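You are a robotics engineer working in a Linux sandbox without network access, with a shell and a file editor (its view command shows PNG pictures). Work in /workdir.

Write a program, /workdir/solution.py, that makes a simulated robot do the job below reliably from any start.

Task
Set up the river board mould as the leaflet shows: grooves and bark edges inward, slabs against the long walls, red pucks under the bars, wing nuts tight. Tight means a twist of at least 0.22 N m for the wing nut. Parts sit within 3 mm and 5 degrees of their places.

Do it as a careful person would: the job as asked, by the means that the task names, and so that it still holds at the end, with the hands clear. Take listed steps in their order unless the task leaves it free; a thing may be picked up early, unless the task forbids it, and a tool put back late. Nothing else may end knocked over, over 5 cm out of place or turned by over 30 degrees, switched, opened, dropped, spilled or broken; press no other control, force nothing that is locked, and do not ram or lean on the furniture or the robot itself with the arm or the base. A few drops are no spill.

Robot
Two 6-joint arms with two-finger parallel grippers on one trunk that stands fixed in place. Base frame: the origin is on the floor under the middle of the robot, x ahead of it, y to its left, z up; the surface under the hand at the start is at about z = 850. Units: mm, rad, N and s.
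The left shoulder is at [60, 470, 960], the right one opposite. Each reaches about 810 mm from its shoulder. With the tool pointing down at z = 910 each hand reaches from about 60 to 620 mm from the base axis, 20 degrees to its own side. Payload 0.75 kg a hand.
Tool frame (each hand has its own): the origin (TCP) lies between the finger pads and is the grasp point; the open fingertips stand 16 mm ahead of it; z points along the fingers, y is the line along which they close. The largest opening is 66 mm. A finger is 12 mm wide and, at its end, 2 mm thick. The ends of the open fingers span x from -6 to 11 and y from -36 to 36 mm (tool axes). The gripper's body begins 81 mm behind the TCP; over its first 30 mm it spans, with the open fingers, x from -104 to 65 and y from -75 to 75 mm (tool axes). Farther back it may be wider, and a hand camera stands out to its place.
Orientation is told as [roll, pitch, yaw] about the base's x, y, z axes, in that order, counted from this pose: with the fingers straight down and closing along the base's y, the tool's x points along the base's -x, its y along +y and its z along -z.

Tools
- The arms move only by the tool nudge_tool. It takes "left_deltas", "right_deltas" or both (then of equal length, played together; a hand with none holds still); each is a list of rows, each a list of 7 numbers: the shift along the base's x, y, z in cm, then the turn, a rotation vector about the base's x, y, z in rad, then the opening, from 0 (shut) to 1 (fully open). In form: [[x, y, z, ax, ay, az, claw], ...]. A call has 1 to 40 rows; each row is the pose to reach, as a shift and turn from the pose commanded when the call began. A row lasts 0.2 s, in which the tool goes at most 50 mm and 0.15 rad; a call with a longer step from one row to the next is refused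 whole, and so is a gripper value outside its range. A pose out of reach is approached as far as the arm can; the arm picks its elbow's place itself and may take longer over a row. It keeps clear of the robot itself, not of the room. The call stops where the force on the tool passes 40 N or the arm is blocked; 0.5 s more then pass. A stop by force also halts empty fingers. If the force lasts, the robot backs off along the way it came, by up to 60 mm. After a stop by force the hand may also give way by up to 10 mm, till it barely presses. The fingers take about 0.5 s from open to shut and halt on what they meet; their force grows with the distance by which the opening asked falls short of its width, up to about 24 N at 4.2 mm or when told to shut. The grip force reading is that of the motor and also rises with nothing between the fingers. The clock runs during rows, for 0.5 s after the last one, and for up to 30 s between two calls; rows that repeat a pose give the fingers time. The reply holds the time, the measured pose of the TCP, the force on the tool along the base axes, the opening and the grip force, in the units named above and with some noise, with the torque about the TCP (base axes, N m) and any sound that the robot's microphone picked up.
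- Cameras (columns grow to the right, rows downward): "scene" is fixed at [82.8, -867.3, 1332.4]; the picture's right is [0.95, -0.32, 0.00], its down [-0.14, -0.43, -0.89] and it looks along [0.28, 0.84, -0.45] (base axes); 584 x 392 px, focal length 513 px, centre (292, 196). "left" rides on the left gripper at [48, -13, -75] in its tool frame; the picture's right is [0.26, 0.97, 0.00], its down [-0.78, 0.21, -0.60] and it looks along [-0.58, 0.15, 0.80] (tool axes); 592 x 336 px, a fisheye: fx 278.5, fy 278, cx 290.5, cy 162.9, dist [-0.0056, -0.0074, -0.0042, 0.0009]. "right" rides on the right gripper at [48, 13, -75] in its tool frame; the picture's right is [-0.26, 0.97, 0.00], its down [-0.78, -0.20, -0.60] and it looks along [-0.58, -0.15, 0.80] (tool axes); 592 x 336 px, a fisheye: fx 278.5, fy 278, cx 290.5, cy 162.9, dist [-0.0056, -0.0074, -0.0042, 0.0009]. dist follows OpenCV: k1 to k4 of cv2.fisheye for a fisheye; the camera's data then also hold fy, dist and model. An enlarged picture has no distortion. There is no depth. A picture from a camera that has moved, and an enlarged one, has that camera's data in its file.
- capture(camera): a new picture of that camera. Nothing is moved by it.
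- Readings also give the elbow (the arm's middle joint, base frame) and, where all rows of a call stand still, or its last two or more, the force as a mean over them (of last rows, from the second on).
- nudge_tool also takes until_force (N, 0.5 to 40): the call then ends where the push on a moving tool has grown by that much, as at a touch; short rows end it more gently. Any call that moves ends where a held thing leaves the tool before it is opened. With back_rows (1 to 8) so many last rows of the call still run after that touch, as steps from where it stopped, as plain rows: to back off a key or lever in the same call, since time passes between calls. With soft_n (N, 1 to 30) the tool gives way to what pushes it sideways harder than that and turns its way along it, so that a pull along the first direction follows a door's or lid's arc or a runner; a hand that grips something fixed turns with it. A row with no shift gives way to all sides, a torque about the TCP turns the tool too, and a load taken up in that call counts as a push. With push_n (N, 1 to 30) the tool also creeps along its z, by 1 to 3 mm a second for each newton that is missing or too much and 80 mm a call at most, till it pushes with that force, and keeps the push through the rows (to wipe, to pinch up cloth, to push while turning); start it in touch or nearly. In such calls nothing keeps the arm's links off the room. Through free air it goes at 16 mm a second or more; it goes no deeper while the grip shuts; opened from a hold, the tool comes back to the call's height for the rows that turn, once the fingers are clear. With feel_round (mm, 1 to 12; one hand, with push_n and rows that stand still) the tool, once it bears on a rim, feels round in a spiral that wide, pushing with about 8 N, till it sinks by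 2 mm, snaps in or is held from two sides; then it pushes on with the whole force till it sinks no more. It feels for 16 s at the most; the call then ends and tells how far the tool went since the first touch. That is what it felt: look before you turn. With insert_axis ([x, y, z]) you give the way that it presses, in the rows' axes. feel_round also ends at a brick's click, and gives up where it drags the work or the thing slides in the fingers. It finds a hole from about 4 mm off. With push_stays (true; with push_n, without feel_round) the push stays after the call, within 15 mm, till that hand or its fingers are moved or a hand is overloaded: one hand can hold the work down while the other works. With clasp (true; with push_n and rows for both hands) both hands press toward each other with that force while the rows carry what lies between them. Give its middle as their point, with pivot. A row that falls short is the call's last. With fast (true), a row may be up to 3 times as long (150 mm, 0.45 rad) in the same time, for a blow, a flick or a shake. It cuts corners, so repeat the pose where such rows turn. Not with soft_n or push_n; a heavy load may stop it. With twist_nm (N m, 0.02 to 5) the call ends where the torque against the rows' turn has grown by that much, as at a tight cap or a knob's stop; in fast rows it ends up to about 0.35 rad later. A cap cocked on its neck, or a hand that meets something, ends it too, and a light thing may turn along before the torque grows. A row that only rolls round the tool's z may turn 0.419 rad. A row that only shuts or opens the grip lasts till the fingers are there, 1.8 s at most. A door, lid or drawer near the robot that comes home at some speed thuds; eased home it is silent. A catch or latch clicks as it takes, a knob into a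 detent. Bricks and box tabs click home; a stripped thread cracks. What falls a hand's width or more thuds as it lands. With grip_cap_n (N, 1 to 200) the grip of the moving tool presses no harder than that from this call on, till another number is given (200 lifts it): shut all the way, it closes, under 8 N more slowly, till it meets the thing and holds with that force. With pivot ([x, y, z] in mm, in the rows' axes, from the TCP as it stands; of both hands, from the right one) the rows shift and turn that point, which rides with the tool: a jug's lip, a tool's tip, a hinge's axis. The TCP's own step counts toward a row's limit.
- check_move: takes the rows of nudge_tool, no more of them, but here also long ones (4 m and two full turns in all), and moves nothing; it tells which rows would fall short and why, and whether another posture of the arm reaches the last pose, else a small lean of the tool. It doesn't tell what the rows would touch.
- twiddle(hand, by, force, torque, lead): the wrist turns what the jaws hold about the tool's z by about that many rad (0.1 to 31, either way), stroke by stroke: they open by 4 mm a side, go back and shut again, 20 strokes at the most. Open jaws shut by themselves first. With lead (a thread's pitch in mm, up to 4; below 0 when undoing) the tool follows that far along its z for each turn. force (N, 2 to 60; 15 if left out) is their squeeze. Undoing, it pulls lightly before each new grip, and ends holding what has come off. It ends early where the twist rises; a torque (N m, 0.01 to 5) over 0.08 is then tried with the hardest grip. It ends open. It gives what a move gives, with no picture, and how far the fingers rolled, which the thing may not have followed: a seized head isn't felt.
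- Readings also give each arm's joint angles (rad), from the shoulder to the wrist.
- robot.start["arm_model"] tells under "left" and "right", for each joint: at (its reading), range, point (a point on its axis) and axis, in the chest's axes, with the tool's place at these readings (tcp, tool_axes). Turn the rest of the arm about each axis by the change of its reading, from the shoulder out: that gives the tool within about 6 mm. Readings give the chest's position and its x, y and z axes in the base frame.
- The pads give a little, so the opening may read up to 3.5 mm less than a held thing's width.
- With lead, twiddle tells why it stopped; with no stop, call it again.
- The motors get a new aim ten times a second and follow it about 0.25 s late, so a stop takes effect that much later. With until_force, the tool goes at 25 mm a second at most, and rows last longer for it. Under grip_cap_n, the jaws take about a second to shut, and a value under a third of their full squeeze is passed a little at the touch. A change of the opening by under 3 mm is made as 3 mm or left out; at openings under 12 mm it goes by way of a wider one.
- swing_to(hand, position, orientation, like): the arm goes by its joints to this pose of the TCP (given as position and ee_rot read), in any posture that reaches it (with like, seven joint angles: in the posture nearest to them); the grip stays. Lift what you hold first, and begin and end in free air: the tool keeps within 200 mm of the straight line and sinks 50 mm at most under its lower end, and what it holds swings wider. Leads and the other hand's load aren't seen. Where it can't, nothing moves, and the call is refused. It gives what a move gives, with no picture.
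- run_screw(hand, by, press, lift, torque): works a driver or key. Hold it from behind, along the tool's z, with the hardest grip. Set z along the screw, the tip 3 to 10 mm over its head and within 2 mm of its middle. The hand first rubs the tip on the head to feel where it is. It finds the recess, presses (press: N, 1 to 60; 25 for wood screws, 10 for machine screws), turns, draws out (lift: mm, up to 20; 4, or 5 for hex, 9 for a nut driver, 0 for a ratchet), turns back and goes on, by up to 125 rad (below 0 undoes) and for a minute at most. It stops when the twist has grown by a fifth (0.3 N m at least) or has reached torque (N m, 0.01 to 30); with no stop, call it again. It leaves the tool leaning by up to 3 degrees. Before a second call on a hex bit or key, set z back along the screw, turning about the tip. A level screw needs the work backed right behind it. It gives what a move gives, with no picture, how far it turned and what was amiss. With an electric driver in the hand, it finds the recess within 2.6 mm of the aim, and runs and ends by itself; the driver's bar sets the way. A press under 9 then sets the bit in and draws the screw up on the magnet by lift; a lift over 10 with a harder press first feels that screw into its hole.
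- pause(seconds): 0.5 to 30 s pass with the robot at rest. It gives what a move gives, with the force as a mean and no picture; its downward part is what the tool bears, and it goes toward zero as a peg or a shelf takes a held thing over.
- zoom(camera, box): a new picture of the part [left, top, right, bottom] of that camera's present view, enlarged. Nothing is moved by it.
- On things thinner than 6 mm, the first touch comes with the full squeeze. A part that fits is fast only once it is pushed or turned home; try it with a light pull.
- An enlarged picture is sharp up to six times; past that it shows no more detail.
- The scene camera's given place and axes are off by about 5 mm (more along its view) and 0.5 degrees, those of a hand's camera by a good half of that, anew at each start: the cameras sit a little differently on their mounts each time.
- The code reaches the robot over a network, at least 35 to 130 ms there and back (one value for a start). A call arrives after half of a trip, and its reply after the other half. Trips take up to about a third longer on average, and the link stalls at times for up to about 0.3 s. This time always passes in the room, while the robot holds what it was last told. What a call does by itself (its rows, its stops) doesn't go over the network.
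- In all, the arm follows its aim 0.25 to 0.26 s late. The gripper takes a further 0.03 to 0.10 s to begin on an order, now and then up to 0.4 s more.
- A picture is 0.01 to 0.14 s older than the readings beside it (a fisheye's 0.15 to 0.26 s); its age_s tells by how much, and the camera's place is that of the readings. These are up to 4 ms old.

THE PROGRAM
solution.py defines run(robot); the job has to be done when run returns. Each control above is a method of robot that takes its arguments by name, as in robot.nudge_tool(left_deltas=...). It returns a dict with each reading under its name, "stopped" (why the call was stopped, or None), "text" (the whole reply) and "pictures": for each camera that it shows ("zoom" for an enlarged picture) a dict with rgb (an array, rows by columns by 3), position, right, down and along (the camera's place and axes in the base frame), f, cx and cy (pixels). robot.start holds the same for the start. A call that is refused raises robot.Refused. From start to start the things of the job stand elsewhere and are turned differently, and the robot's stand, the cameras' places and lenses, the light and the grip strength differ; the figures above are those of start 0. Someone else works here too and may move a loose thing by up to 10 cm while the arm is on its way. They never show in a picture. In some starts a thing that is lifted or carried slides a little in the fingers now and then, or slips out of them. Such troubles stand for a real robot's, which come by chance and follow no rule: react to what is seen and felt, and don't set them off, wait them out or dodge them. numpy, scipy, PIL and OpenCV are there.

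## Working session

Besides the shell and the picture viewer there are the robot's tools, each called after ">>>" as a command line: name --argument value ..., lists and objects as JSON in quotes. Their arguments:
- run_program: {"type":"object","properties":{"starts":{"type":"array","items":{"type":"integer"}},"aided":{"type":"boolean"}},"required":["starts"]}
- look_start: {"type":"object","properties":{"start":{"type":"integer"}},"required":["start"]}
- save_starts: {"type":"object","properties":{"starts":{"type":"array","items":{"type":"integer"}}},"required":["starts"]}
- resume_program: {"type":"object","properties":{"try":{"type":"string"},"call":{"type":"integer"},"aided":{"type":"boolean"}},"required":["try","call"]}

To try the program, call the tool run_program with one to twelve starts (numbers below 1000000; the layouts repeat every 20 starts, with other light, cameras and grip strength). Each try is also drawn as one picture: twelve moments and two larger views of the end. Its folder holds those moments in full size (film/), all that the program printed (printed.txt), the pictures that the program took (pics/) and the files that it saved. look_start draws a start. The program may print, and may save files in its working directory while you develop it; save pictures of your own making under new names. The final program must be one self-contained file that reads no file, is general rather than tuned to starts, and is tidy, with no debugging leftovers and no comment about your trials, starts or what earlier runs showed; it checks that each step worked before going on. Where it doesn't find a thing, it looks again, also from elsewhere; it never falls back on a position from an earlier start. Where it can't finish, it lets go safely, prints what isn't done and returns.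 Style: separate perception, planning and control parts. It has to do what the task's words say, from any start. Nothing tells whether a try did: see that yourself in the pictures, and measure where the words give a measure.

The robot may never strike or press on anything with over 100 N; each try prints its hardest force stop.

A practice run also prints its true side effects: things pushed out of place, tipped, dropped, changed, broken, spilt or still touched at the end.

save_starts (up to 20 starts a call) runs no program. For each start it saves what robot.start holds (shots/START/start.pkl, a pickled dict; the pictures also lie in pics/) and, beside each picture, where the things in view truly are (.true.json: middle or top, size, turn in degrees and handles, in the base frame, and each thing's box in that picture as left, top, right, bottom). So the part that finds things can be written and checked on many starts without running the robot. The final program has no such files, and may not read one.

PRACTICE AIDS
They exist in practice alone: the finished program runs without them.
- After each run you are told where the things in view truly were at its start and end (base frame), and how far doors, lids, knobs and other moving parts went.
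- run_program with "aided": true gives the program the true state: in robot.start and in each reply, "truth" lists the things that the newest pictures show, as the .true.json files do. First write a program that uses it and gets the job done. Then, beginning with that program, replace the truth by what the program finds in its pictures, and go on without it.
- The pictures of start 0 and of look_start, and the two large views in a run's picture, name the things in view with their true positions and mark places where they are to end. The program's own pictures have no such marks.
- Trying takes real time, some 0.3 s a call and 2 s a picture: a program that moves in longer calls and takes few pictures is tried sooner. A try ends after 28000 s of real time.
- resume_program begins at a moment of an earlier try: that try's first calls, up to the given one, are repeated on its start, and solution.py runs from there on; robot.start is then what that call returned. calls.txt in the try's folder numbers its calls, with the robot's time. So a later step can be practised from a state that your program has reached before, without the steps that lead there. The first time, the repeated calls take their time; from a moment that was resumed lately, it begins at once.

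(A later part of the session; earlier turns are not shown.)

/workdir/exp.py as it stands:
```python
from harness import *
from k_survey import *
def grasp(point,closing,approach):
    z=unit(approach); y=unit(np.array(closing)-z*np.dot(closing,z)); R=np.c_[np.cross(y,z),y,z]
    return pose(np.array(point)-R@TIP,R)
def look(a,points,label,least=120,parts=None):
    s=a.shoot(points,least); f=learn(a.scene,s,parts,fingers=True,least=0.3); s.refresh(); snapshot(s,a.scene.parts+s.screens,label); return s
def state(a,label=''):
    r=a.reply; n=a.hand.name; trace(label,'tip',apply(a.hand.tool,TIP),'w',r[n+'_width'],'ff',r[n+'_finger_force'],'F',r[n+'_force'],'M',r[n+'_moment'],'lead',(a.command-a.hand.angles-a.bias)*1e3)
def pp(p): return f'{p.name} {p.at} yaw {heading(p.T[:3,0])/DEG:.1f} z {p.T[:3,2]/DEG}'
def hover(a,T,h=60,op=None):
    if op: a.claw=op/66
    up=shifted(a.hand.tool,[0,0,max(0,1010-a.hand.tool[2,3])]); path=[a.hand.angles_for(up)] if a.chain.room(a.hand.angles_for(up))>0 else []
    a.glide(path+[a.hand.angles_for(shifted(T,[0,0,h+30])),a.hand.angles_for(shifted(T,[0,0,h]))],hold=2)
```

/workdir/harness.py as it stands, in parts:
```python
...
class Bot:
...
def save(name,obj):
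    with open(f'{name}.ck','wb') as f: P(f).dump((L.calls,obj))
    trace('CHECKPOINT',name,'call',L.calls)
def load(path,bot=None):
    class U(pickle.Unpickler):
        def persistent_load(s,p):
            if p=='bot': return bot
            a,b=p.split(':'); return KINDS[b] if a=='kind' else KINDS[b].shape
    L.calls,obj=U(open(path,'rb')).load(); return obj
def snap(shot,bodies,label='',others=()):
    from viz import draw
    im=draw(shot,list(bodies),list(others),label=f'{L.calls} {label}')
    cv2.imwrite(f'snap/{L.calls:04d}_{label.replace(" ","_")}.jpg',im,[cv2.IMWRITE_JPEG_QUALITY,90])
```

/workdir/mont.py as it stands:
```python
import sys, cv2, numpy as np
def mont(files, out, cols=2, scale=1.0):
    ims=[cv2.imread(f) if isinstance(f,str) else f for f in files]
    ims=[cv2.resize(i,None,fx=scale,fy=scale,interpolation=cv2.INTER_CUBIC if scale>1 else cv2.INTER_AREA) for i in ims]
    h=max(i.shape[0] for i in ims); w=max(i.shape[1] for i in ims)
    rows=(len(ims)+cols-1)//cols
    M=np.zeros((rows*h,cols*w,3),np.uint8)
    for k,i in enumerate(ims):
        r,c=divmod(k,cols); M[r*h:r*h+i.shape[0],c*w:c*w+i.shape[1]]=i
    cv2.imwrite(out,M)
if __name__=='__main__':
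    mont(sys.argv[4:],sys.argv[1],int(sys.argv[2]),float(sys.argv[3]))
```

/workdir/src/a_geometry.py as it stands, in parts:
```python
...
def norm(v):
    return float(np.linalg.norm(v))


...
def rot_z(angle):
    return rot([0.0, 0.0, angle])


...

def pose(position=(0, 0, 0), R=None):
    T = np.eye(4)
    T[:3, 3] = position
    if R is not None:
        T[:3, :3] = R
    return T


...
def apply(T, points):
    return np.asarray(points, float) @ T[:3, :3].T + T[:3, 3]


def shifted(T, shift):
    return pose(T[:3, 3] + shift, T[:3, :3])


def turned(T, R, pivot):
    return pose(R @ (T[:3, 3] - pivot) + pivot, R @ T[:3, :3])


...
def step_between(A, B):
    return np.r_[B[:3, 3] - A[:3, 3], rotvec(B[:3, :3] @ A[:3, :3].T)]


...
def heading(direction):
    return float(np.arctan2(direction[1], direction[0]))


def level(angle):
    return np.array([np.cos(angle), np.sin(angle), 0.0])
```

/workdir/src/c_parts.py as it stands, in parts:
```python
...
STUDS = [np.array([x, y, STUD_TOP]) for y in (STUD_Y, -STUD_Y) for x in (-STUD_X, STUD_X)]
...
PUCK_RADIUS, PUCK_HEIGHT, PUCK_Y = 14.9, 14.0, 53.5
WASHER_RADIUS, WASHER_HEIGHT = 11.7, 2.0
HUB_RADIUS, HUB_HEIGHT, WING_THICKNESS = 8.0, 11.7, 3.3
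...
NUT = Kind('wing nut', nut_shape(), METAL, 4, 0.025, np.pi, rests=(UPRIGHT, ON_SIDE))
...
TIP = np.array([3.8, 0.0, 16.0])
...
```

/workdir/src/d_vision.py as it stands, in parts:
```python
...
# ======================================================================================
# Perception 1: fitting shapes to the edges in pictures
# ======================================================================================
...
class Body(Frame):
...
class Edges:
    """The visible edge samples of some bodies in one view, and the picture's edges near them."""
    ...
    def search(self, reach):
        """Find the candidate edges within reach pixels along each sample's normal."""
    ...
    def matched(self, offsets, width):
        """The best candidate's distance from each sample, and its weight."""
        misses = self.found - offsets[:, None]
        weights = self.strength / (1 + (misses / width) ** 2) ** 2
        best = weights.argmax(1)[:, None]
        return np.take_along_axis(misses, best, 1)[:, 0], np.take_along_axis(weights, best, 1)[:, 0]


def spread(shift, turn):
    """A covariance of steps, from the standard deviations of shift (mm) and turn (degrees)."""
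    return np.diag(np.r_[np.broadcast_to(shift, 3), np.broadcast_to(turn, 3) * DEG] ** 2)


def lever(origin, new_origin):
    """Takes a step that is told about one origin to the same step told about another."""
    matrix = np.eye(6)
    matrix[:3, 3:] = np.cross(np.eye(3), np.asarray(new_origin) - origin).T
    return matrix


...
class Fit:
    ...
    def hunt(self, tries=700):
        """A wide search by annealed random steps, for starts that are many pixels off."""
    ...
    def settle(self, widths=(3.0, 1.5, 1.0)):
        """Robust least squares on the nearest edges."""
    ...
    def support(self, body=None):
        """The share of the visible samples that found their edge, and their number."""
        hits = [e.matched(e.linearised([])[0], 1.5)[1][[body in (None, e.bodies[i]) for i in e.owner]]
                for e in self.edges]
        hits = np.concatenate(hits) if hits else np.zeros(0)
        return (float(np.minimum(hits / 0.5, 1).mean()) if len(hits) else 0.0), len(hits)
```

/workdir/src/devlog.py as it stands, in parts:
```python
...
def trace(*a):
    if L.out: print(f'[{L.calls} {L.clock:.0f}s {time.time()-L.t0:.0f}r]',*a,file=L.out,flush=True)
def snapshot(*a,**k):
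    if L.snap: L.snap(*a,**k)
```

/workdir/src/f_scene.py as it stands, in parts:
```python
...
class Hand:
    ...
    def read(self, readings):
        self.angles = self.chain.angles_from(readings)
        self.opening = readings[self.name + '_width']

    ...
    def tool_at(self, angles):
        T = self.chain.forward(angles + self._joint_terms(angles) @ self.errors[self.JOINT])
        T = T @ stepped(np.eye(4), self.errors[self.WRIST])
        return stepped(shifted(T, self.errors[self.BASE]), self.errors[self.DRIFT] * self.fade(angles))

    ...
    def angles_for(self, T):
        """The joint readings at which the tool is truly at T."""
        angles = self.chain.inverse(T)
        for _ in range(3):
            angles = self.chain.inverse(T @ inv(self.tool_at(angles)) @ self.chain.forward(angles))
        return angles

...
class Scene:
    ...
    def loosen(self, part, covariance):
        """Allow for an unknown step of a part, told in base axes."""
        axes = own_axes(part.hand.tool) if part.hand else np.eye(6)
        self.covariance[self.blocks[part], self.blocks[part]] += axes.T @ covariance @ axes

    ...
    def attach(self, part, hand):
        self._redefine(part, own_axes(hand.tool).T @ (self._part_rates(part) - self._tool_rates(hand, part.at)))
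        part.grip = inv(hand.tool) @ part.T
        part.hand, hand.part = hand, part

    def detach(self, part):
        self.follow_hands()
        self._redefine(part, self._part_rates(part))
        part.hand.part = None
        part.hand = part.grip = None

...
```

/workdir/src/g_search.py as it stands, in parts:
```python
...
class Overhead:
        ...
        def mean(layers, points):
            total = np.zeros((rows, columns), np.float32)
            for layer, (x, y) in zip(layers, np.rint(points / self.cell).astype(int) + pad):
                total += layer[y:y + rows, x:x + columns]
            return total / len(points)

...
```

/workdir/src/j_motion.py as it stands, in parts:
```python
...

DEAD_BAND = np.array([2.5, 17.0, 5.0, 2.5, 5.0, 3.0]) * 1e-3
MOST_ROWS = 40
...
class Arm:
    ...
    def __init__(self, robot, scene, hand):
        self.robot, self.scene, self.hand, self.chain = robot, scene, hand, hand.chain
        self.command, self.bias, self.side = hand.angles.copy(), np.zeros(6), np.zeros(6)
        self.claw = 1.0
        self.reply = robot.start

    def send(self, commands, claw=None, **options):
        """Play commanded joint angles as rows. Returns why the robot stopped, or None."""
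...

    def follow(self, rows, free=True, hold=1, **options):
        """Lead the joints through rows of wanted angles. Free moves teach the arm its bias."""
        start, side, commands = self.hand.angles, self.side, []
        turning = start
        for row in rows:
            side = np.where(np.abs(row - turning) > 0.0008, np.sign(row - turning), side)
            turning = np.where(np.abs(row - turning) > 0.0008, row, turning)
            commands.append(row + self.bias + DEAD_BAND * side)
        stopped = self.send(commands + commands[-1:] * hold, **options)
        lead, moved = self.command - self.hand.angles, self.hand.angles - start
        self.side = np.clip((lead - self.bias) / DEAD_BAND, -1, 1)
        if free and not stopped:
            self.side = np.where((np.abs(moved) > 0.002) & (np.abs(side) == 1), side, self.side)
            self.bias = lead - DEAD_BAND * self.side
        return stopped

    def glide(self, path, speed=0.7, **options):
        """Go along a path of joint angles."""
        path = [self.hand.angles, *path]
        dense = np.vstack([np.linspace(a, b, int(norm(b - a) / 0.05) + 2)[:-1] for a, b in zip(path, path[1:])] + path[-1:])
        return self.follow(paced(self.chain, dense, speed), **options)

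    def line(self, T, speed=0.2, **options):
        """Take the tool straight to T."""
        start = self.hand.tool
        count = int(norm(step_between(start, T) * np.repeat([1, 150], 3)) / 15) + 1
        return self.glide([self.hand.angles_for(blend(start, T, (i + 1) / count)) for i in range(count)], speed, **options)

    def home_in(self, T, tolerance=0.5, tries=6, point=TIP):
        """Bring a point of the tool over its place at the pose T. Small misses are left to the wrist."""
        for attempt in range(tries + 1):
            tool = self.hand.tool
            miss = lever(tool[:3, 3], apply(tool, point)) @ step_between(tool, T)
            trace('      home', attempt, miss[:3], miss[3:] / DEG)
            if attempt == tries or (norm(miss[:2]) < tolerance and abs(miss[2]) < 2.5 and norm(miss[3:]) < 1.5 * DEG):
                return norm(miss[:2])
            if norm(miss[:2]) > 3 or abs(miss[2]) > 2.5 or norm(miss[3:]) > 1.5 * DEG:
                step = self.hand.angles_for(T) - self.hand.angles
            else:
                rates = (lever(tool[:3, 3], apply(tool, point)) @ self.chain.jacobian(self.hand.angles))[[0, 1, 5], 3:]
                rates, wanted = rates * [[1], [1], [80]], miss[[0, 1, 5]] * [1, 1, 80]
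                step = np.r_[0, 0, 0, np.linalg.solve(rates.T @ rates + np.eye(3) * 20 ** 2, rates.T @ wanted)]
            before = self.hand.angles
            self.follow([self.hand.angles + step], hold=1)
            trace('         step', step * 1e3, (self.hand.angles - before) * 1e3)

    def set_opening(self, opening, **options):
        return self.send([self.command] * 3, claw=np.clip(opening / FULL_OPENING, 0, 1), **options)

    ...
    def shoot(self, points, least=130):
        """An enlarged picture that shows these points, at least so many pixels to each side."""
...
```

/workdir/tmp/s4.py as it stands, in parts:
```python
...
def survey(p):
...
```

```bash
cd /workdir; python3 - <<'E'
s=open('src/j_motion.py').read()
a=s.index('    def follow('); b=s.index('    def glide(')
s=s[:a]+'''    def follow(self, rows, free=True, hold=1, **options):
        """Lead the joints through rows of wanted angles. A free move teaches the arm its bias and
        ends in the middle of the dead band, where nothing creeps. Other moves go on from the last aim."""
        turning = start = self.hand.angles if free else self.aim
        commands = []
        for row in rows:
            moving = np.abs(row - turning) > SLACK
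            self.side, turning = np.where(moving, np.sign(row - turning), self.side), np.where(moving, row, turning)
            commands.append(row + self.bias + DEAD_BAND * self.side)
        commands += commands[-1:] * hold + [rows[-1] + self.bias + DEAD_BAND * self.side * 0.2] * free
        stopped = self.send(commands, **options)
        self.aim = self.hand.angles if stopped else rows[-1]
        if free and not stopped:
            self.doubt += (0.012 * norm(rows[-1] - start)) ** 2 + 0.001 ** 2
            gain = self.doubt / (self.doubt + 0.003 ** 2)
            self.bias, self.doubt = self.bias + gain * (rows[-1] - self.hand.angles), self.doubt * (1 - gain)
            self.aim, self.side = self.command - self.bias, np.zeros(6)
        return stopped

'''+s[b:]
s=s.replace("DEAD_BAND = np.array([2.5, 17.0, 5.0, 2.5, 5.0, 3.0]) * 1e-3","DEAD_BAND = np.array([3.0, 17.0, 4.0, 3.0, 6.0, 3.0]) * 1e-3\nSLACK = np.array([0.6, 1.0, 1.0, 1.5, 1.5, 2.0]) * 1e-3")
s=s.replace("        self.claw = 1.0\n","        self.aim, self.doubt, self.claw = hand.angles, 0.01 ** 2, 1.0\n")
a=s.index('    def home_in('); b=s.index('    def set_opening(')
s=s[:a]+'''    def miss(self, T, point=TIP):
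        """The step that would take the tool to T, told about a point of the tool."""
        tool = self.hand.tool
        return lever(tool[:3, 3], apply(tool, point)) @ step_between(tool, T)

    def home_in(self, T, tolerance=0.8, tries=6, point=TIP, height=1.5):
        """Correct until a point of the tool is over its place at the pose T."""
        for attempt in range(tries + 1):
            miss = self.miss(T, point)
            trace('      home', attempt, miss[:3], miss[3:] / DEG)
            slack = 1 + attempt / tries / 2
            if attempt == tries or (norm(miss[:2]) < tolerance * slack and abs(miss[2]) < height * slack and norm(miss[3:]) < 1.2 * DEG):
                return norm(miss[:2])
            self.follow([self.hand.angles_for(T)])

'''+s[b:]
s=s.replace("        path = [self.hand.angles, *path]\n","        path = [self.hand.angles if options.get('free', True) else self.aim, *path]\n")
s=s.replace("        start = self.hand.tool\n","        start = self.hand.tool if options.get('free', True) else self.hand.tool_at(self.aim)\n")
open('src/j_motion.py','w').write(s)
s=open('src/c_parts.py').read()
s=s.replace("WASHER_RADIUS, WASHER_HEIGHT = 11.7, 2.0","WASHER_RADIUS, WASHER_HEIGHT = 11.85, 2.0")
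open('src/c_parts.py','w').write(s)
E
cat >> exp.py <<'E'
def resume(robot,path):
    robot=Bot(robot); sv=load('/workdir/runs/'+path,robot)
    for a in sv.arms:
        a.hand.read(robot.start)
        if not hasattr(a,'aim'): a.aim=a.hand.angles; a.doubt=1e-4
    return robot,sv,sv.scene
def dip(a,mm,label=''):
    tip=apply(a.hand.tool,TIP); r=norm((tip-a.chain.shoulder)[:2]); a.follow([a.aim+[0,mm/r,0,0,0,0]],free=False); state(a,label+f' dip {mm}')
E
cat > solution.py <<'E'
import sys; sys.path.insert(0,'/workdir')
from exp import *
def run(robot):
    robot,sv,sc=resume(robot,'012_start0/survey.ck'); a=sv.arms[1]; h=a.hand; M=sv.plate.T
    n=min((p for p in sc.parts if p.kind is NUT),key=lambda p:p.at[0])
    def G(dz):
        c=n.T[:3,1]*np.sign(n.T[:3,1]@level(170*DEG)); return grasp(n.at+[0,0,dz],c,-EZ)
    hover(a,G(0),50,32); look(a,n.at,'hover'); trace(pp(n))
    a.line(G(25)); a.home_in(G(25),1.5); look(a,n.at,'near'); trace(pp(n))
    a.line(G(3),0.1); a.home_in(G(3),1.2); state(a,'down'); a.set_opening(0); state(a,'shut')
    sc.attach(n,h); sc.loosen(n,spread([1.5,1.5,0.3],[1,1,3])); look(a,n.at,'shut')
    a.line(shifted(h.tool,[0,0,40])); sc.loosen(n,spread(0.7,2)); look(a,n.at,'lifted'); state(a,'lifted'); trace('grip',n.grip[:3,3],n.grip[:3,2]/DEG)
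    stud=lambda: apply(sv.plate.T,STUDS[3]); yaw=heading(n.T[:3,0])+0*DEG
    P=lambda dz,turn=0: pose(stud()+[0,0,dz],rot_z(yaw+turn))@inv(n.grip)
    hover(a,P(0),25); look(a,[n.at,stud()],'over stud'); a.line(P(3),0.1); look(a,[n.at,stud()],'close')
    a.home_in(P(3),point=n.grip[:3,3]); save('nut',sv)
    def rel(l): trace(l,'nut-stud',n.at-stud(),'yaw',round(heading(n.T[:3,0])/DEG,1),n.T[:3,2]/DEG)
    rel('start')
    for k in range(4): dip(a,3); rel('dip')
    look(a,[n.at,stud()],'on stud'); rel('seen')
    T0=h.tool_at(a.aim)
    for k in range(1,5):
        a.line(turned(T0,rot_z(-k*30*DEG),n.at),0.8,free=False); state(a,f'turn {k*30}'); rel('turn')
    look(a,[n.at,stud()],'turned'); rel('seen')
    a.set_opening(32); sc.detach(n); state(a,'open'); sc.loosen(n,spread(1,5)); look(a,[n.at,stud()],'open'); rel('open')
    a.line(shifted(h.tool,[0,0,40])); sc.loosen(n,spread(1,5)); look(a,[n.at,stud()],'left'); rel('left'); save('nut2',sv)
E
```

```text
(no output)
```

>>> resume_program --try "012_start0" --call 41

```text
start 0: the program ran to its end; ended at 126 s after 32 calls; force stops 0; side effects: none; picture: runs/016_start0/film.png
truly, at the start (base frame, mm): long mould wall middle [527.0, 10.0, 882.0], turned -96.0 degrees; end wall middle [379.0, 487.0, 882.0], turned -62.0 degrees; clamp bar middle [390.0, -199.0, 870.0], turned -96.0 degrees; long mould wall middle [586.0, 4.0, 882.0], turned 84.0 degrees; end wall middle [566.0, 546.0, 876.0], turned -59.0 degrees; clamp bar middle [384.0, -259.0, 870.0], turned -96.0 degrees; walnut slab middle [455.0, 250.0, 874.0], turned 174.0 degrees; ash slab middle [465.0, 341.0, 874.0], turned 174.0 degrees; pressure puck middle [283.0, -309.0, 869.0], turned -96.0 degrees; wide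 washer middle [278.0, -361.0, 871.0], turned -96.0 degrees; pressure puck middle [353.0, -316.0, 869.0], turned -96.0 degrees; wide washer middle [347.0, -368.0, 871.0], turned -96.0 degrees; pressure puck middle [433.0, -328.0, 869.0], turned 84.0 degrees; wide washer middle [417.0, -375.0, 871.0], turned -96.0 degrees; pressure puck middle [546.0, -366.0, 869.0], turned -24.0 degrees; wide washer middle [487.0, -383.0, 871.0], turned -96.0 degrees
truly, at the end (base frame, mm): long mould wall middle [527.0, 10.0, 882.0], turned -96.0 degrees; end wall middle [379.0, 487.0, 882.0], turned -62.0 degrees; clamp bar middle [390.0, -199.0, 870.0], turned -96.0 degrees; long mould wall middle [586.0, 4.0, 882.0], turned 84.0 degrees; end wall middle [566.0, 546.0, 876.0], turned -59.0 degrees; clamp bar middle [384.0, -259.0, 870.0], turned -96.0 degrees; walnut slab middle [455.0, 250.0, 874.0], turned 174.0 degrees; ash slab middle [465.0, 341.0, 874.0], turned 174.0 degrees; pressure puck middle [283.0, -309.0, 869.0], turned -96.0 degrees; wide washer middle [278.0, -361.0, 871.0], turned -96.0 degrees; pressure puck middle [353.0, -316.0, 869.0], turned -96.0 degrees; wide washer middle [347.0, -368.0, 871.0], turned -96.0 degrees; pressure puck middle [433.0, -328.0, 869.0], turned 84.0 degrees; wide washer middle [417.0, -375.0, 871.0], turned -96.0 degrees; pressure puck middle [546.0, -366.0, 869.0], turned -24.0 degrees; wide washer middle [487.0, -383.0, 871.0], turned -96.0 degrees
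```

```bash
cd /workdir; cut -c1-200 runs/016_start0/log.txt;  rm tmp/a.png; python3 mont.py tmp/a.png 5 0.53 runs/016_start0/snap/*
```

```text
[43 84s 4r]    learn right 0.78 381 [-1.  -0.5 -0.4 -0.   0.   0. ]
[43 84s 4r] wing nut [ 262.96 -423.85  861.99] yaw 85.0 z [ 0.   0.  57.3]
[44 87s 5r]       home 0 [ 1.52 -0.68  1.  ] [-0.04 -0.27  0.22]
[45 88s 5r]       home 1 [ 0.17 -0.59 -2.41] [-0.42  0.56 -0.11]
[46 89s 6r]       home 2 [ 0.88 -0.84  0.33] [ 0.13 -0.01 -0.09]
[47 89s 7r]    learn right 0.77 308 [ 0.   0.1  0.1  0.  -0.   0. ]
[47 89s 7r] wing nut [ 263.   -423.92  861.99] yaw 85.0 z [ 0.   0.  57.3]
[48 92s 9r]       home 0 [-0.2   0.42  0.54] [ 0.   -0.06 -0.02]
[48 92s 9r] down tip [ 263.2  -424.34  864.45] w 31.9 ff 0.1 F [2.4, 1.2, 0.3] M [-0.03, -0.03, -0.01] lead [ 1.43  1.81  0.85 -0.79 -0.32  2.33]
[49 94s 10r] shut tip [ 262.93 -424.58  864.46] w 15.6 ff 24.5 F [2.2, -0.2, -0.1] M [-0.04, -0.02, 0.05] lead [ 3.79  2.46  0.35 -2.66 -1.24  9.18]
[50 94s 11r]    learn right 0.77 226 [ 0.1  0.1 -0.2 -0.   0.  -0. ]
[52 96s 14r]    learn right 0.76 324 [ 0.1 -0.   0.1  0.  -0.  -0. ]
[52 96s 14r] lifted tip [ 259.   -427.86  904.92] w 15.6 ff 24.3 F [0.3, -1.3, -0.9] M [-0.01, 0.1, -0.02] lead [10.04  2.46 -4.76 -4.78 -3.91  8.07]
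[52 96s 14r] grip [ 2.24 -0.46 18.04] [ -0.4    0.86 -57.29]
[54 101s 19r]    learn right 0.78 258 [-0.5  0.1 -0.   0.   0.   0. ]
[56 104s 22r]    learn right 0.81 239 [ 0.2  0.  -0.1 -0.  -0.  -0. ]
[56 104s 22r]       home 0 [-0.72 -0.42 -0.21] [-0.3  -0.06 -0.01]
[57 105s 23r]       home 1 [-0.4  -0.99 -0.08] [0.01 0.   0.02]
[58 106s 24r]       home 2 [ 0.45 -0.18  1.97] [ 0.1  -0.17  0.08]
[59 108s 25r]       home 3 [0.16 0.47 1.87] [ 0.25 -0.13  0.08]
[59 108s 26r] CHECKPOINT nut call 59
[59 108s 26r] start nut-stud [-0.16 -0.47  1.13] yaw 84.5 [ 0.13  0.25 57.3 ]
[60 109s 27r]  dip 3 tip [275.56 -46.39 956.15] w 15.6 ff 23.8 F [-1.5, -3.6, -0.5] M [-0.03, -0.04, 0.05] lead [ 0.69 17.94 -2.05 -1.07  2.83 -0.6 ]
[60 109s 27r] dip nut-stud [ 0.16 -0.23  1.11] yaw 84.5 [ 0.11  0.15 57.3 ]
[61 110s 28r]  dip 3 tip [275.46 -46.4  954.19] w 15.6 ff 24.2 F [0.0, 1.9, 3.0] M [-0.17, 0.07, -0.03] lead [ 0.98 20.08 -2.05 -2.1   2.63 -0.43]
[61 110s 28r] dip nut-stud [ 0.05 -0.25 -0.87] yaw 84.5 [ 0.27  0.34 57.29]
[62 111s 30r]  dip 3 tip [275.73 -46.12 953.56] w 15.6 ff 23.8 F [-1.7, -4.6, 1.8] M [0.14, -0.1, -0.01] lead [ 1.26 25.17 -2.18 -2.22  4.57 -0.33]
[62 111s 30r] dip nut-stud [ 0.32  0.03 -1.49] yaw 84.5 [ 0.26  0.31 57.29]
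[63 112s 32r]  dip 3 tip [275.93 -45.72 953.01] w 15.6 ff 23.5 F [0.8, -0.2, 5.6] M [-0.12, 0.1, 0.04] lead [ 1.25 30.11 -1.82 -2.22  6.29 -0.32]
[63 112s 32r] dip nut-stud [ 0.53  0.44 -2.04] yaw 84.5 [ 0.25  0.27 57.29]
[64 112s 33r]    learn right 0.8 230 [ 0.1  0.  -0.   0.  -0.   0. ]
[64 112s 33r] seen nut-stud [-0.5  -0.57 -2.13] yaw 84.5 [ 0.42  0.17 57.29]
[65 115s 37r] turn 30 tip [275.6  -45.79 947.2 ] w 15.6 ff 24.1 F [2.1, 5.4, -1.1] M [-0.03, 0.02, 0.05] lead [ -3.58 -10.6   -6.55   5.99  10.43   5.57]
[65 115s 37r] turn nut-stud [ 0.81 -0.09 -7.85] yaw 54.8 [ 0.65  0.21 57.29]
[66 117s 41r] turn 60 tip [275.3  -44.83 948.05] w 15.6 ff 23.8 F [0.7, 0.3, -2.1] M [0.16, -0.02, 0.04] lead [ -6.76  -6.47 -10.23  14.72  11.14  -7.18]
[66 117s 41r] turn nut-stud [ 0.84  0.17 -7.  ] yaw 24.3 [ 0.42 -0.28 57.29]
[67 119s 45r] turn 90 tip [275.09 -44.61 947.47] w 15.6 ff 23.8 F [1.1, 3.5, 1.9] M [-0.26, 0.19, 0.0] lead [-11.67  -7.38 -10.59  20.57   6.44 -10.64]
[67 119s 45r] turn nut-stud [ 0.58 -0.37 -7.57] yaw -5.5 [-0.15 -0.36 57.29]
[68 121s 49r] turn 120 tip [274.66 -44.37 947.05] w 15.6 ff 24.3 F [1.9, 6.6, 1.2] M [-0.18, 0.22, 0.02] lead [-18.21  -7.46 -11.94  28.29   6.97 -17.07]
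[68 121s 49r] turn nut-stud [-0.27 -0.75 -7.98] yaw -35.4 [-0.97 -0.67 57.28]
[69 121s 51r]    learn right 0.7 285 [ 0.1  0.   0.1 -0.   0.  -0. ]
[69 121s 51r] seen nut-stud [ 0.72 -0.81 -7.75] yaw -35.5 [-1.01 -0.73 57.28]
[70 123s 52r] open tip [276.87 -45.19 947.5 ] w 32.3 ff 0.1 F [0.0, 0.0, -1.2] M [0.06, 0.01, 0.0] lead [-17.1   -6.86 -11.61  36.67   7.57 -22.48]
[71 123s 53r]    learn right 0.51 346 [ 0.1 -0.1  0.1  0.   0.  -0. ]
[71 123s 54r] open nut-stud [ 1.7  -1.87 -7.4 ] yaw -37.2 [ 0.68 -1.51 57.27]
[73 126s 56r]    learn right 0.54 374 [ 0.  -0.1  0.1 -0.  -0.   0. ]
[73 126s 56r] left nut-stud [ 1.75 -2.01 -7.39] yaw -36.5 [ 1.66 -1.4  57.25]
[73 126s 56r] CHECKPOINT nut2 call 73
```

View /workdir/tmp/a.png

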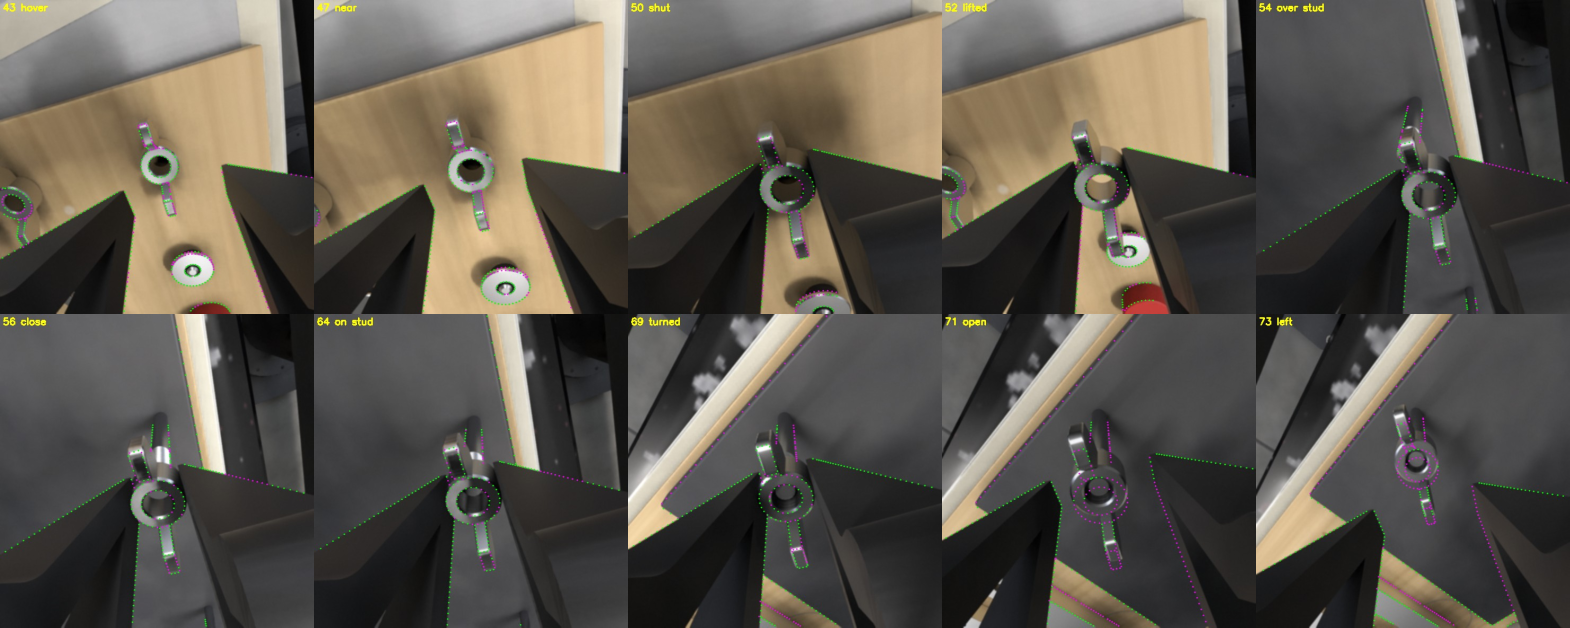

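```bash
cd /workdir; cat > solution.py <<'E'
import sys; sys.path.insert(0,'/workdir')
from exp import *
def run(robot):
    robot,sv,sc=resume(robot,'016_start0/nut2.ck'); a=sv.arms[1]; h=a.hand; M=sv.plate.T
    n=min((p for p in sc.parts if p.kind is NUT),key=lambda p:-p.at[2])
    stud=lambda: apply(sv.plate.T,STUDS[3])
    def rel(l): trace(l,'nut-stud',n.at-stud(),'yaw',round(heading(n.T[:3,0])/DEG,1),n.T[:3,2]/DEG)
    def side(l):
        T=grasp(stud()+[15,25,25],level(147*DEG),rot(level(147*DEG)*-10*DEG)@-EZ); a.claw=1; a.glide([h.angles_for(shifted(h.tool,[0,0,25])),h.angles_for(T)],hold=2)
        s=a.shoot([stud()-[0,0,10]],70)
        best=None
        for dz in np.arange(-20,1,2.):
          for yaw in np.arange(0,180,10)*DEG:
            b=Body('n',NUT.shape,pose(stud()+[0,0,dz],rot_z(yaw))); e=Edges(s,[b],[sv.plate]); e.search(8); sc_=e.matched(np.zeros(len(e)),5)[1].mean()
            if best is None or sc_>best[0]: best=(sc_,b)
        f=Fit([s],[best[1]],[best[1]],spread([0.3,0.3,2],[0.5,0.5,6]),[sv.plate]).hunt().settle(); n.T=best[1].T; rel(l+f' sup {f.support()[0]:.2f}'); snapshot(s,[n,sv.plate],l); cv2.imwrite(f'snap/{L.calls:04d}_raw.jpg',s.image[...,::-1])
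    side('side')
    for rep in range(2):
        yaw=heading(n.T[:3,0])+np.pi/2; yaw+=np.pi*(np.cos(yaw-237*DEG)<0); z=n.at[2]+11
        P=lambda ang,zz: grasp(np.r_[stud()[:2]+15*level(ang)[:2],zz],level(147*DEG),-EZ)
        a.claw=0; hover(a,P(yaw,z),25); a.line(P(yaw,z),0.1); state(a,'down')
        N=12; turns=2+rep*2
        a.follow([h.angles_for(P(yaw-2*np.pi*k/N,z-1.25*k/N)) for k in range(1,N*turns+1)],free=False); state(a,'circled')
        side(f'after {turns}')
    save('nut3',sv)
E
```

```text
(no output)
```

>>> resume_program --try "016_start0" --call 73

```text
start 0: the program ran to its end; ended at 164 s after 13 calls; force stops 0; side effects: none; picture: runs/017_start0/film.png
truly, at the start (base frame, mm): long mould wall middle [527.0, 10.0, 882.0], turned -96.0 degrees; end wall middle [379.0, 487.0, 882.0], turned -62.0 degrees; clamp bar middle [390.0, -199.0, 870.0], turned -96.0 degrees; long mould wall middle [586.0, 4.0, 882.0], turned 84.0 degrees; end wall middle [566.0, 546.0, 876.0], turned -59.0 degrees; clamp bar middle [384.0, -259.0, 870.0], turned -96.0 degrees; walnut slab middle [455.0, 250.0, 874.0], turned 174.0 degrees; ash slab middle [465.0, 341.0, 874.0], turned 174.0 degrees; pressure puck middle [283.0, -309.0, 869.0], turned -96.0 degrees; wide washer middle [278.0, -361.0, 871.0], turned -96.0 degrees; pressure puck middle [353.0, -316.0, 869.0], turned -96.0 degrees; wide washer middle [347.0, -368.0, 871.0], turned -96.0 degrees; pressure puck middle [433.0, -328.0, 869.0], turned 84.0 degrees; wide washer middle [417.0, -375.0, 871.0], turned -96.0 degrees; pressure puck middle [546.0, -366.0, 869.0], turned -24.0 degrees; wide washer middle [487.0, -383.0, 871.0], turned -96.0 degrees
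truly, at the end (base frame, mm): long mould wall middle [527.0, 10.0, 882.0], turned -96.0 degrees; end wall middle [379.0, 487.0, 882.0], turned -62.0 degrees; clamp bar middle [390.0, -199.0, 870.0], turned -96.0 degrees; long mould wall middle [586.0, 4.0, 882.0], turned 84.0 degrees; end wall middle [566.0, 546.0, 876.0], turned -59.0 degrees; clamp bar middle [384.0, -259.0, 870.0], turned -96.0 degrees; walnut slab middle [455.0, 250.0, 874.0], turned 174.0 degrees; ash slab middle [465.0, 341.0, 874.0], turned 174.0 degrees; pressure puck middle [283.0, -309.0, 869.0], turned -96.0 degrees; wide washer middle [278.0, -361.0, 871.0], turned -96.0 degrees; pressure puck middle [353.0, -316.0, 869.0], turned -96.0 degrees; wide washer middle [347.0, -368.0, 871.0], turned -96.0 degrees; pressure puck middle [433.0, -328.0, 869.0], turned 84.0 degrees; wide washer middle [417.0, -375.0, 871.0], turned -96.0 degrees; pressure puck middle [546.0, -366.0, 869.0], turned -24.0 degrees; wide washer middle [487.0, -383.0, 871.0], turned -96.0 degrees
[ WARN:0@56.360] global loadsave.cpp:1063 imwrite_ Unsupported depth image for selected encoder is fallbacked to CV_8U.
```

```bash
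cd /workdir; cut -c1-200 runs/017_start0/log.txt;  rm tmp/a.png; python3 mont.py tmp/a.png 3 0.8 runs/017_start0/snap/*raw* runs/017_start0/snap/*{side,after}*
```

```text
[75 132s 4r] side sup 0.59 nut-stud [ 0.11 -0.33 -9.19] yaw 144.2 [ 0.19  0.05 57.3 ]
[77 137s 7r] down tip [266.08 -57.96 954.86] w 0.0 ff 17.0 F [-0.1, 0.8, -0.3] M [0.01, -0.05, -0.02] lead [-1.2   5.76 -2.8   2.13 -0.3  -0.36]
[78 143s 15r] circled tip [265.5  -56.57 953.58] w 0.0 ff 16.5 F [3.5, 7.2, 1.0] M [-0.13, 0.12, 0.03] lead [  1.04 -14.15   3.87  -0.24  -7.96  -1.12]
[80 145s 19r] after 2 sup 0.04 nut-stud [-0.01  0.01 -6.16] yaw 110.0 [-0.01  0.01 57.3 ]
[82 151s 22r] down tip [263.45 -49.98 960.53] w 0.0 ff 18.7 F [-0.3, 0.6, -0.6] M [0.14, -0.11, -0.03] lead [ 1.19  5.44  2.55 -0.03 -1.75  0.87]
[84 162s 33r] circled tip [259.83 -51.75 951.31] w 0.0 ff 19.0 F [-1.6, -5.5, -2.2] M [0.14, -0.03, 0.04] lead [  1.69  19.87 -13.76  -1.65   5.88  -1.09]
[86 164s 36r] after 4 sup 0.03 nut-stud [ -0.03   0.02 -20.4 ] yaw 150.8 [-0.02  0.01 57.3 ]
[86 164s 37r] CHECKPOINT nut3 call 86
```

View /workdir/tmp/a.png

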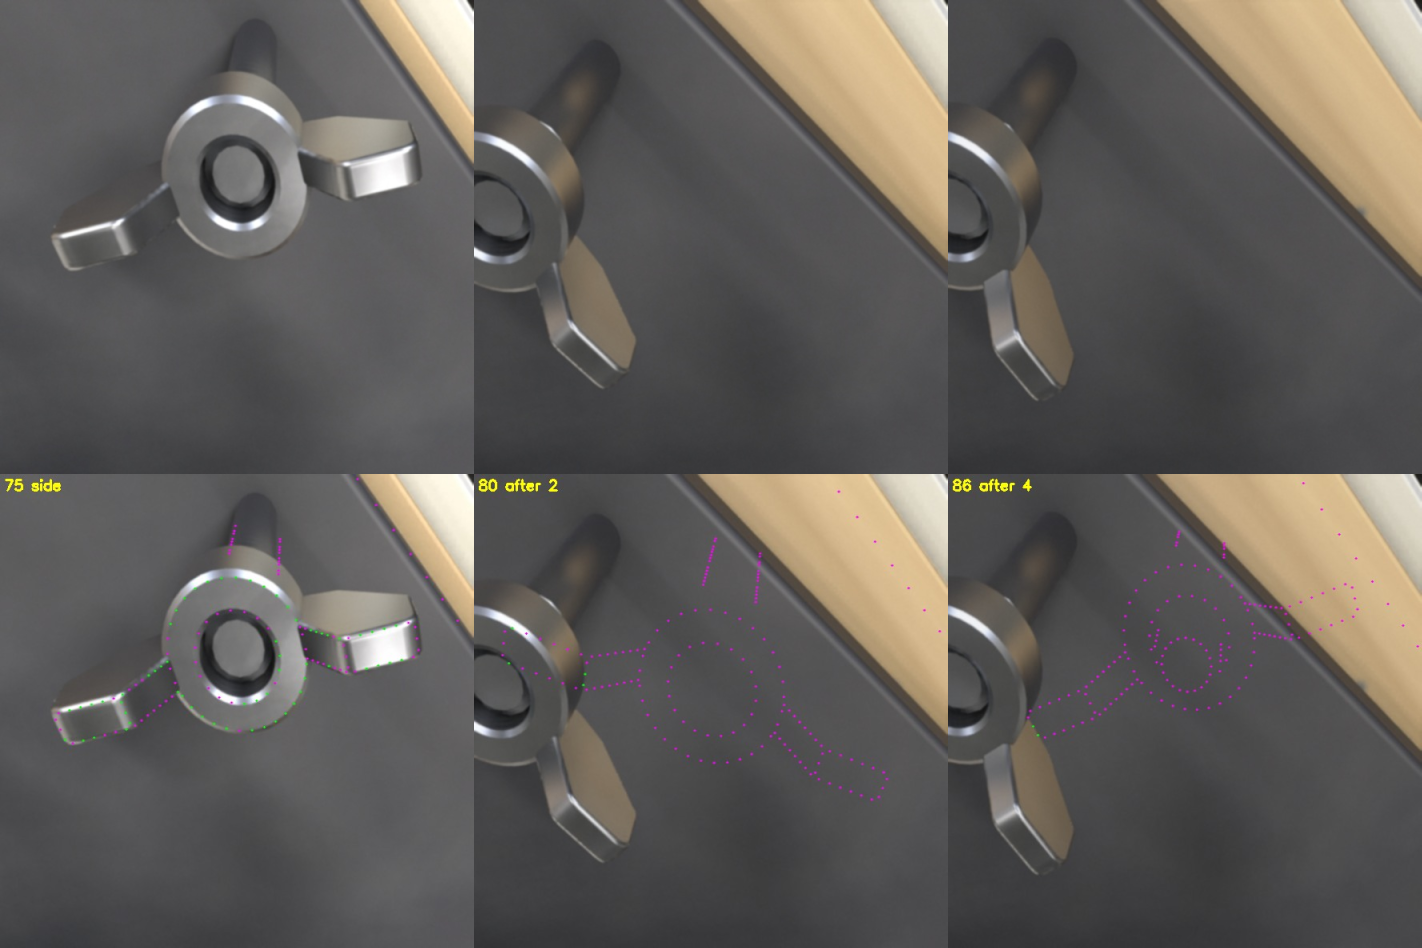

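```bash
cd /workdir; cat >> exp.py <<'E'
def scene_zoom(robot,pt,label,half=22):
    p=SC[0]; d=np.array(pt)-p['position']; u=p['cx']+p['f']*(d@p['right'])/(d@p['along']); v=p['cy']+p['f']*(d@p['down'])/(d@p['along'])
    im=robot.zoom(camera='scene',box=[u-half,v-half,u+half,v+half])['pictures']['zoom']['rgb'][...,::-1].copy()
    im=cv2.resize(im,(300,300*im.shape[0]//im.shape[1])); cv2.putText(im,f'{L.calls} {label}',(3,16),0,0.5,(0,255,255),1); cv2.imwrite(f'snap/{L.calls:04d}_sc.jpg',im)
SC=[pickle.load(open('/workdir/shots/0/start.pkl','rb'))['pictures']['scene']]
E
cat > solution.py <<'E'
import sys; sys.path.insert(0,'/workdir')
from exp import *
def run(robot):
    robot,sv,sc=resume(robot,'016_start0/nut2.ck'); a=sv.arms[1]; h=a.hand; M=sv.plate.T
    n=min((p for p in sc.parts if p.kind is NUT),key=lambda p:-p.at[2])
    stud=lambda: apply(sv.plate.T,STUDS[3])
    scene_zoom(robot,stud(),'start')
    yaw=234*DEG; z=stud()[2]-9+13
    P=lambda ang,zz: grasp(np.r_[stud()[:2]+16*level(ang)[:2],zz],level(147*DEG),-EZ)
    a.claw=0; hover(a,P(yaw,z),25); a.line(P(yaw,z),0.1); state(a,'down'); scene_zoom(robot,stud(),'down')
    for k in range(1,14):
        a.follow([h.angles_for(P(yaw-(k-1+j/3)*45*DEG,z)) for j in (1,2,3)],free=False); d=apply(h.tool,TIP)-stud()
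        state(a,f'circled {234-45*k} r {norm(d[:2]):.1f} ang {heading(d)/DEG:.0f}'); scene_zoom(robot,stud(),f'{45*k}')
E
```

```text
(no output)
```

>>> resume_program --try "016_start0" --call 73

```text
start 0: the program ran to its end; ended at 155 s after 30 calls; force stops 0; side effects: rm nut0 is still touched; picture: runs/018_start0/film.png
truly, at the start (base frame, mm): long mould wall middle [527.0, 10.0, 882.0], turned -96.0 degrees; end wall middle [379.0, 487.0, 882.0], turned -62.0 degrees; clamp bar middle [390.0, -199.0, 870.0], turned -96.0 degrees; long mould wall middle [586.0, 4.0, 882.0], turned 84.0 degrees; end wall middle [566.0, 546.0, 876.0], turned -59.0 degrees; clamp bar middle [384.0, -259.0, 870.0], turned -96.0 degrees; walnut slab middle [455.0, 250.0, 874.0], turned 174.0 degrees; ash slab middle [465.0, 341.0, 874.0], turned 174.0 degrees; pressure puck middle [283.0, -309.0, 869.0], turned -96.0 degrees; wide washer middle [278.0, -361.0, 871.0], turned -96.0 degrees; pressure puck middle [353.0, -316.0, 869.0], turned -96.0 degrees; wide washer middle [347.0, -368.0, 871.0], turned -96.0 degrees; pressure puck middle [433.0, -328.0, 869.0], turned 84.0 degrees; wide washer middle [417.0, -375.0, 871.0], turned -96.0 degrees; pressure puck middle [546.0, -366.0, 869.0], turned -24.0 degrees; wide washer middle [487.0, -383.0, 871.0], turned -96.0 degrees
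truly, at the end (base frame, mm): long mould wall middle [527.0, 10.0, 882.0], turned -96.0 degrees; end wall middle [379.0, 487.0, 882.0], turned -62.0 degrees; clamp bar middle [390.0, -199.0, 870.0], turned -96.0 degrees; long mould wall middle [586.0, 4.0, 882.0], turned 84.0 degrees; end wall middle [566.0, 547.0, 876.0], turned -59.0 degrees; clamp bar middle [384.0, -258.0, 870.0], turned -96.0 degrees; walnut slab middle [455.0, 250.0, 874.0], turned 174.0 degrees; ash slab middle [465.0, 341.0, 874.0], turned 174.0 degrees; pressure puck middle [283.0, -309.0, 869.0], turned -96.0 degrees; wide washer middle [278.0, -361.0, 871.0], turned -96.0 degrees; pressure puck middle [353.0, -316.0, 869.0], turned -96.0 degrees; wide washer middle [347.0, -368.0, 871.0], turned -96.0 degrees; pressure puck middle [433.0, -328.0, 869.0], turned 84.0 degrees; wide washer middle [417.0, -375.0, 871.0], turned -96.0 degrees; pressure puck middle [546.0, -366.0, 869.0], turned -24.0 degrees; wide washer middle [487.0, -383.0, 871.0], turned -96.0 degrees
```

```bash
cd /workdir; cut -c1-200 runs/018_start0/log.txt;  rm tmp/a.png; python3 mont.py tmp/a.png 5 1 runs/018_start0/snap/*
```

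```text
[76 134s 6r] down tip [266.48 -56.06 959.79] w 0.0 ff 16.6 F [0.4, 0.1, 0.3] M [0.12, -0.12, 0.03] lead [-1.15  4.46  3.36  1.65 -1.31 -1.92]
[78 136s 7r] circled 189 r 17.9 ang -165 tip [258.64 -49.37 955.45] w 0.0 ff 16.9 F [-3.0, -7.1, -1.6] M [0.13, -0.12, 0.03] lead [  2.48  21.81 -16.85   2.2    9.38   1.92]
[80 137s 10r] circled 144 r 15.2 ang 163 tip [261.37 -40.39 956.26] w 0.0 ff 17.3 F [-4.4, -12.1, -1.9] M [0.16, -0.03, -0.02] lead [  2.95  25.69 -20.69   6.39   0.75  -1.67]
[82 139s 13r] circled 99 r 15.9 ang 117 tip [268.8  -30.5  956.31] w 0.0 ff 17.0 F [-6.4, -8.7, -0.7] M [0.14, -0.08, -0.02] lead [ -9.62  23.48 -17.04   1.9    4.68  -7.11]
[84 141s 16r] circled 54 r 14.7 ang 81 tip [278.13 -30.25 955.9 ] w 0.0 ff 17.0 F [-7.2, -7.3, -1.8] M [0.17, -0.1, -0.01] lead [-14.59  19.55 -11.96  -3.53   6.1   -8.  ]
[86 142s 20r] circled 9 r 11.2 ang 42 tip [284.24 -37.21 957.91] w 0.0 ff 17.0 F [1.6, 10.3, 2.2] M [-0.06, 0.07, 0.0] lead [-15.12 -15.34   4.36 -11.27  -2.18  -1.69]
[88 144s 23r] circled -36 r 7.1 ang -43 tip [281.12 -49.63 958.2 ] w 0.0 ff 16.8 F [0.8, 7.9, 2.5] M [-0.07, 0.14, -0.03] lead [-15.35 -13.55   2.54 -11.47  -3.05  -0.06]
[90 145s 26r] circled -81 r 14.7 ang -87 tip [276.57 -59.38 956.16] w 0.0 ff 17.4 F [4.2, 7.7, 1.5] M [-0.14, 0.15, 0.0] lead [  0.62 -17.88   2.58  -1.99  -3.57   4.09]
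[92 147s 27r] circled -126 r 15.9 ang -131 tip [265.49 -56.74 957.13] w 0.0 ff 16.2 F [4.7, 8.1, 0.2] M [-0.16, 0.13, 0.02] lead [  1.07 -16.47   3.64   0.92  -3.77   4.13]
[94 148s 30r] circled -171 r 14.9 ang -146 tip [263.53 -53.09 957.03] w 0.0 ff 17.5 F [-1.7, -10.7, -1.0] M [0.11, -0.01, -0.02] lead [ 13.07  27.47 -20.42   7.35   7.84   4.47]
[96 150s 33r] circled -216 r 10.8 ang 164 tip [265.51 -41.73 956.58] w 0.0 ff 16.9 F [-1.8, -14.7, 1.2] M [0.13, -0.01, -0.04] lead [ 10.49  26.82 -21.35   9.82   4.13   1.  ]
[98 152s 37r] circled -261 r 11.1 ang 116 tip [271.11 -34.78 956.62] w 0.0 ff 17.3 F [-7.7, -16.5, 1.0] M [0.04, -0.06, -0.01] lead [ -2.92  29.42 -25.84   5.05   1.27  -3.35]
[100 153s 41r] circled -306 r 12.3 ang 95 tip [274.88 -32.52 956.63] w 0.0 ff 16.7 F [-10.2, -12.8, 1.6] M [0.05, 0.0, -0.02] lead [-16.75  25.45 -19.4   -7.48  -1.89  -3.59]
[102 155s 45r] circled -351 r 10.1 ang 61 tip [280.79 -35.87 957.39] w 0.0 ff 16.6 F [-0.8, 10.2, 2.8] M [-0.16, 0.09, 0.0] lead [-21.34 -16.24   4.07 -14.33  -3.68  -0.63]
```

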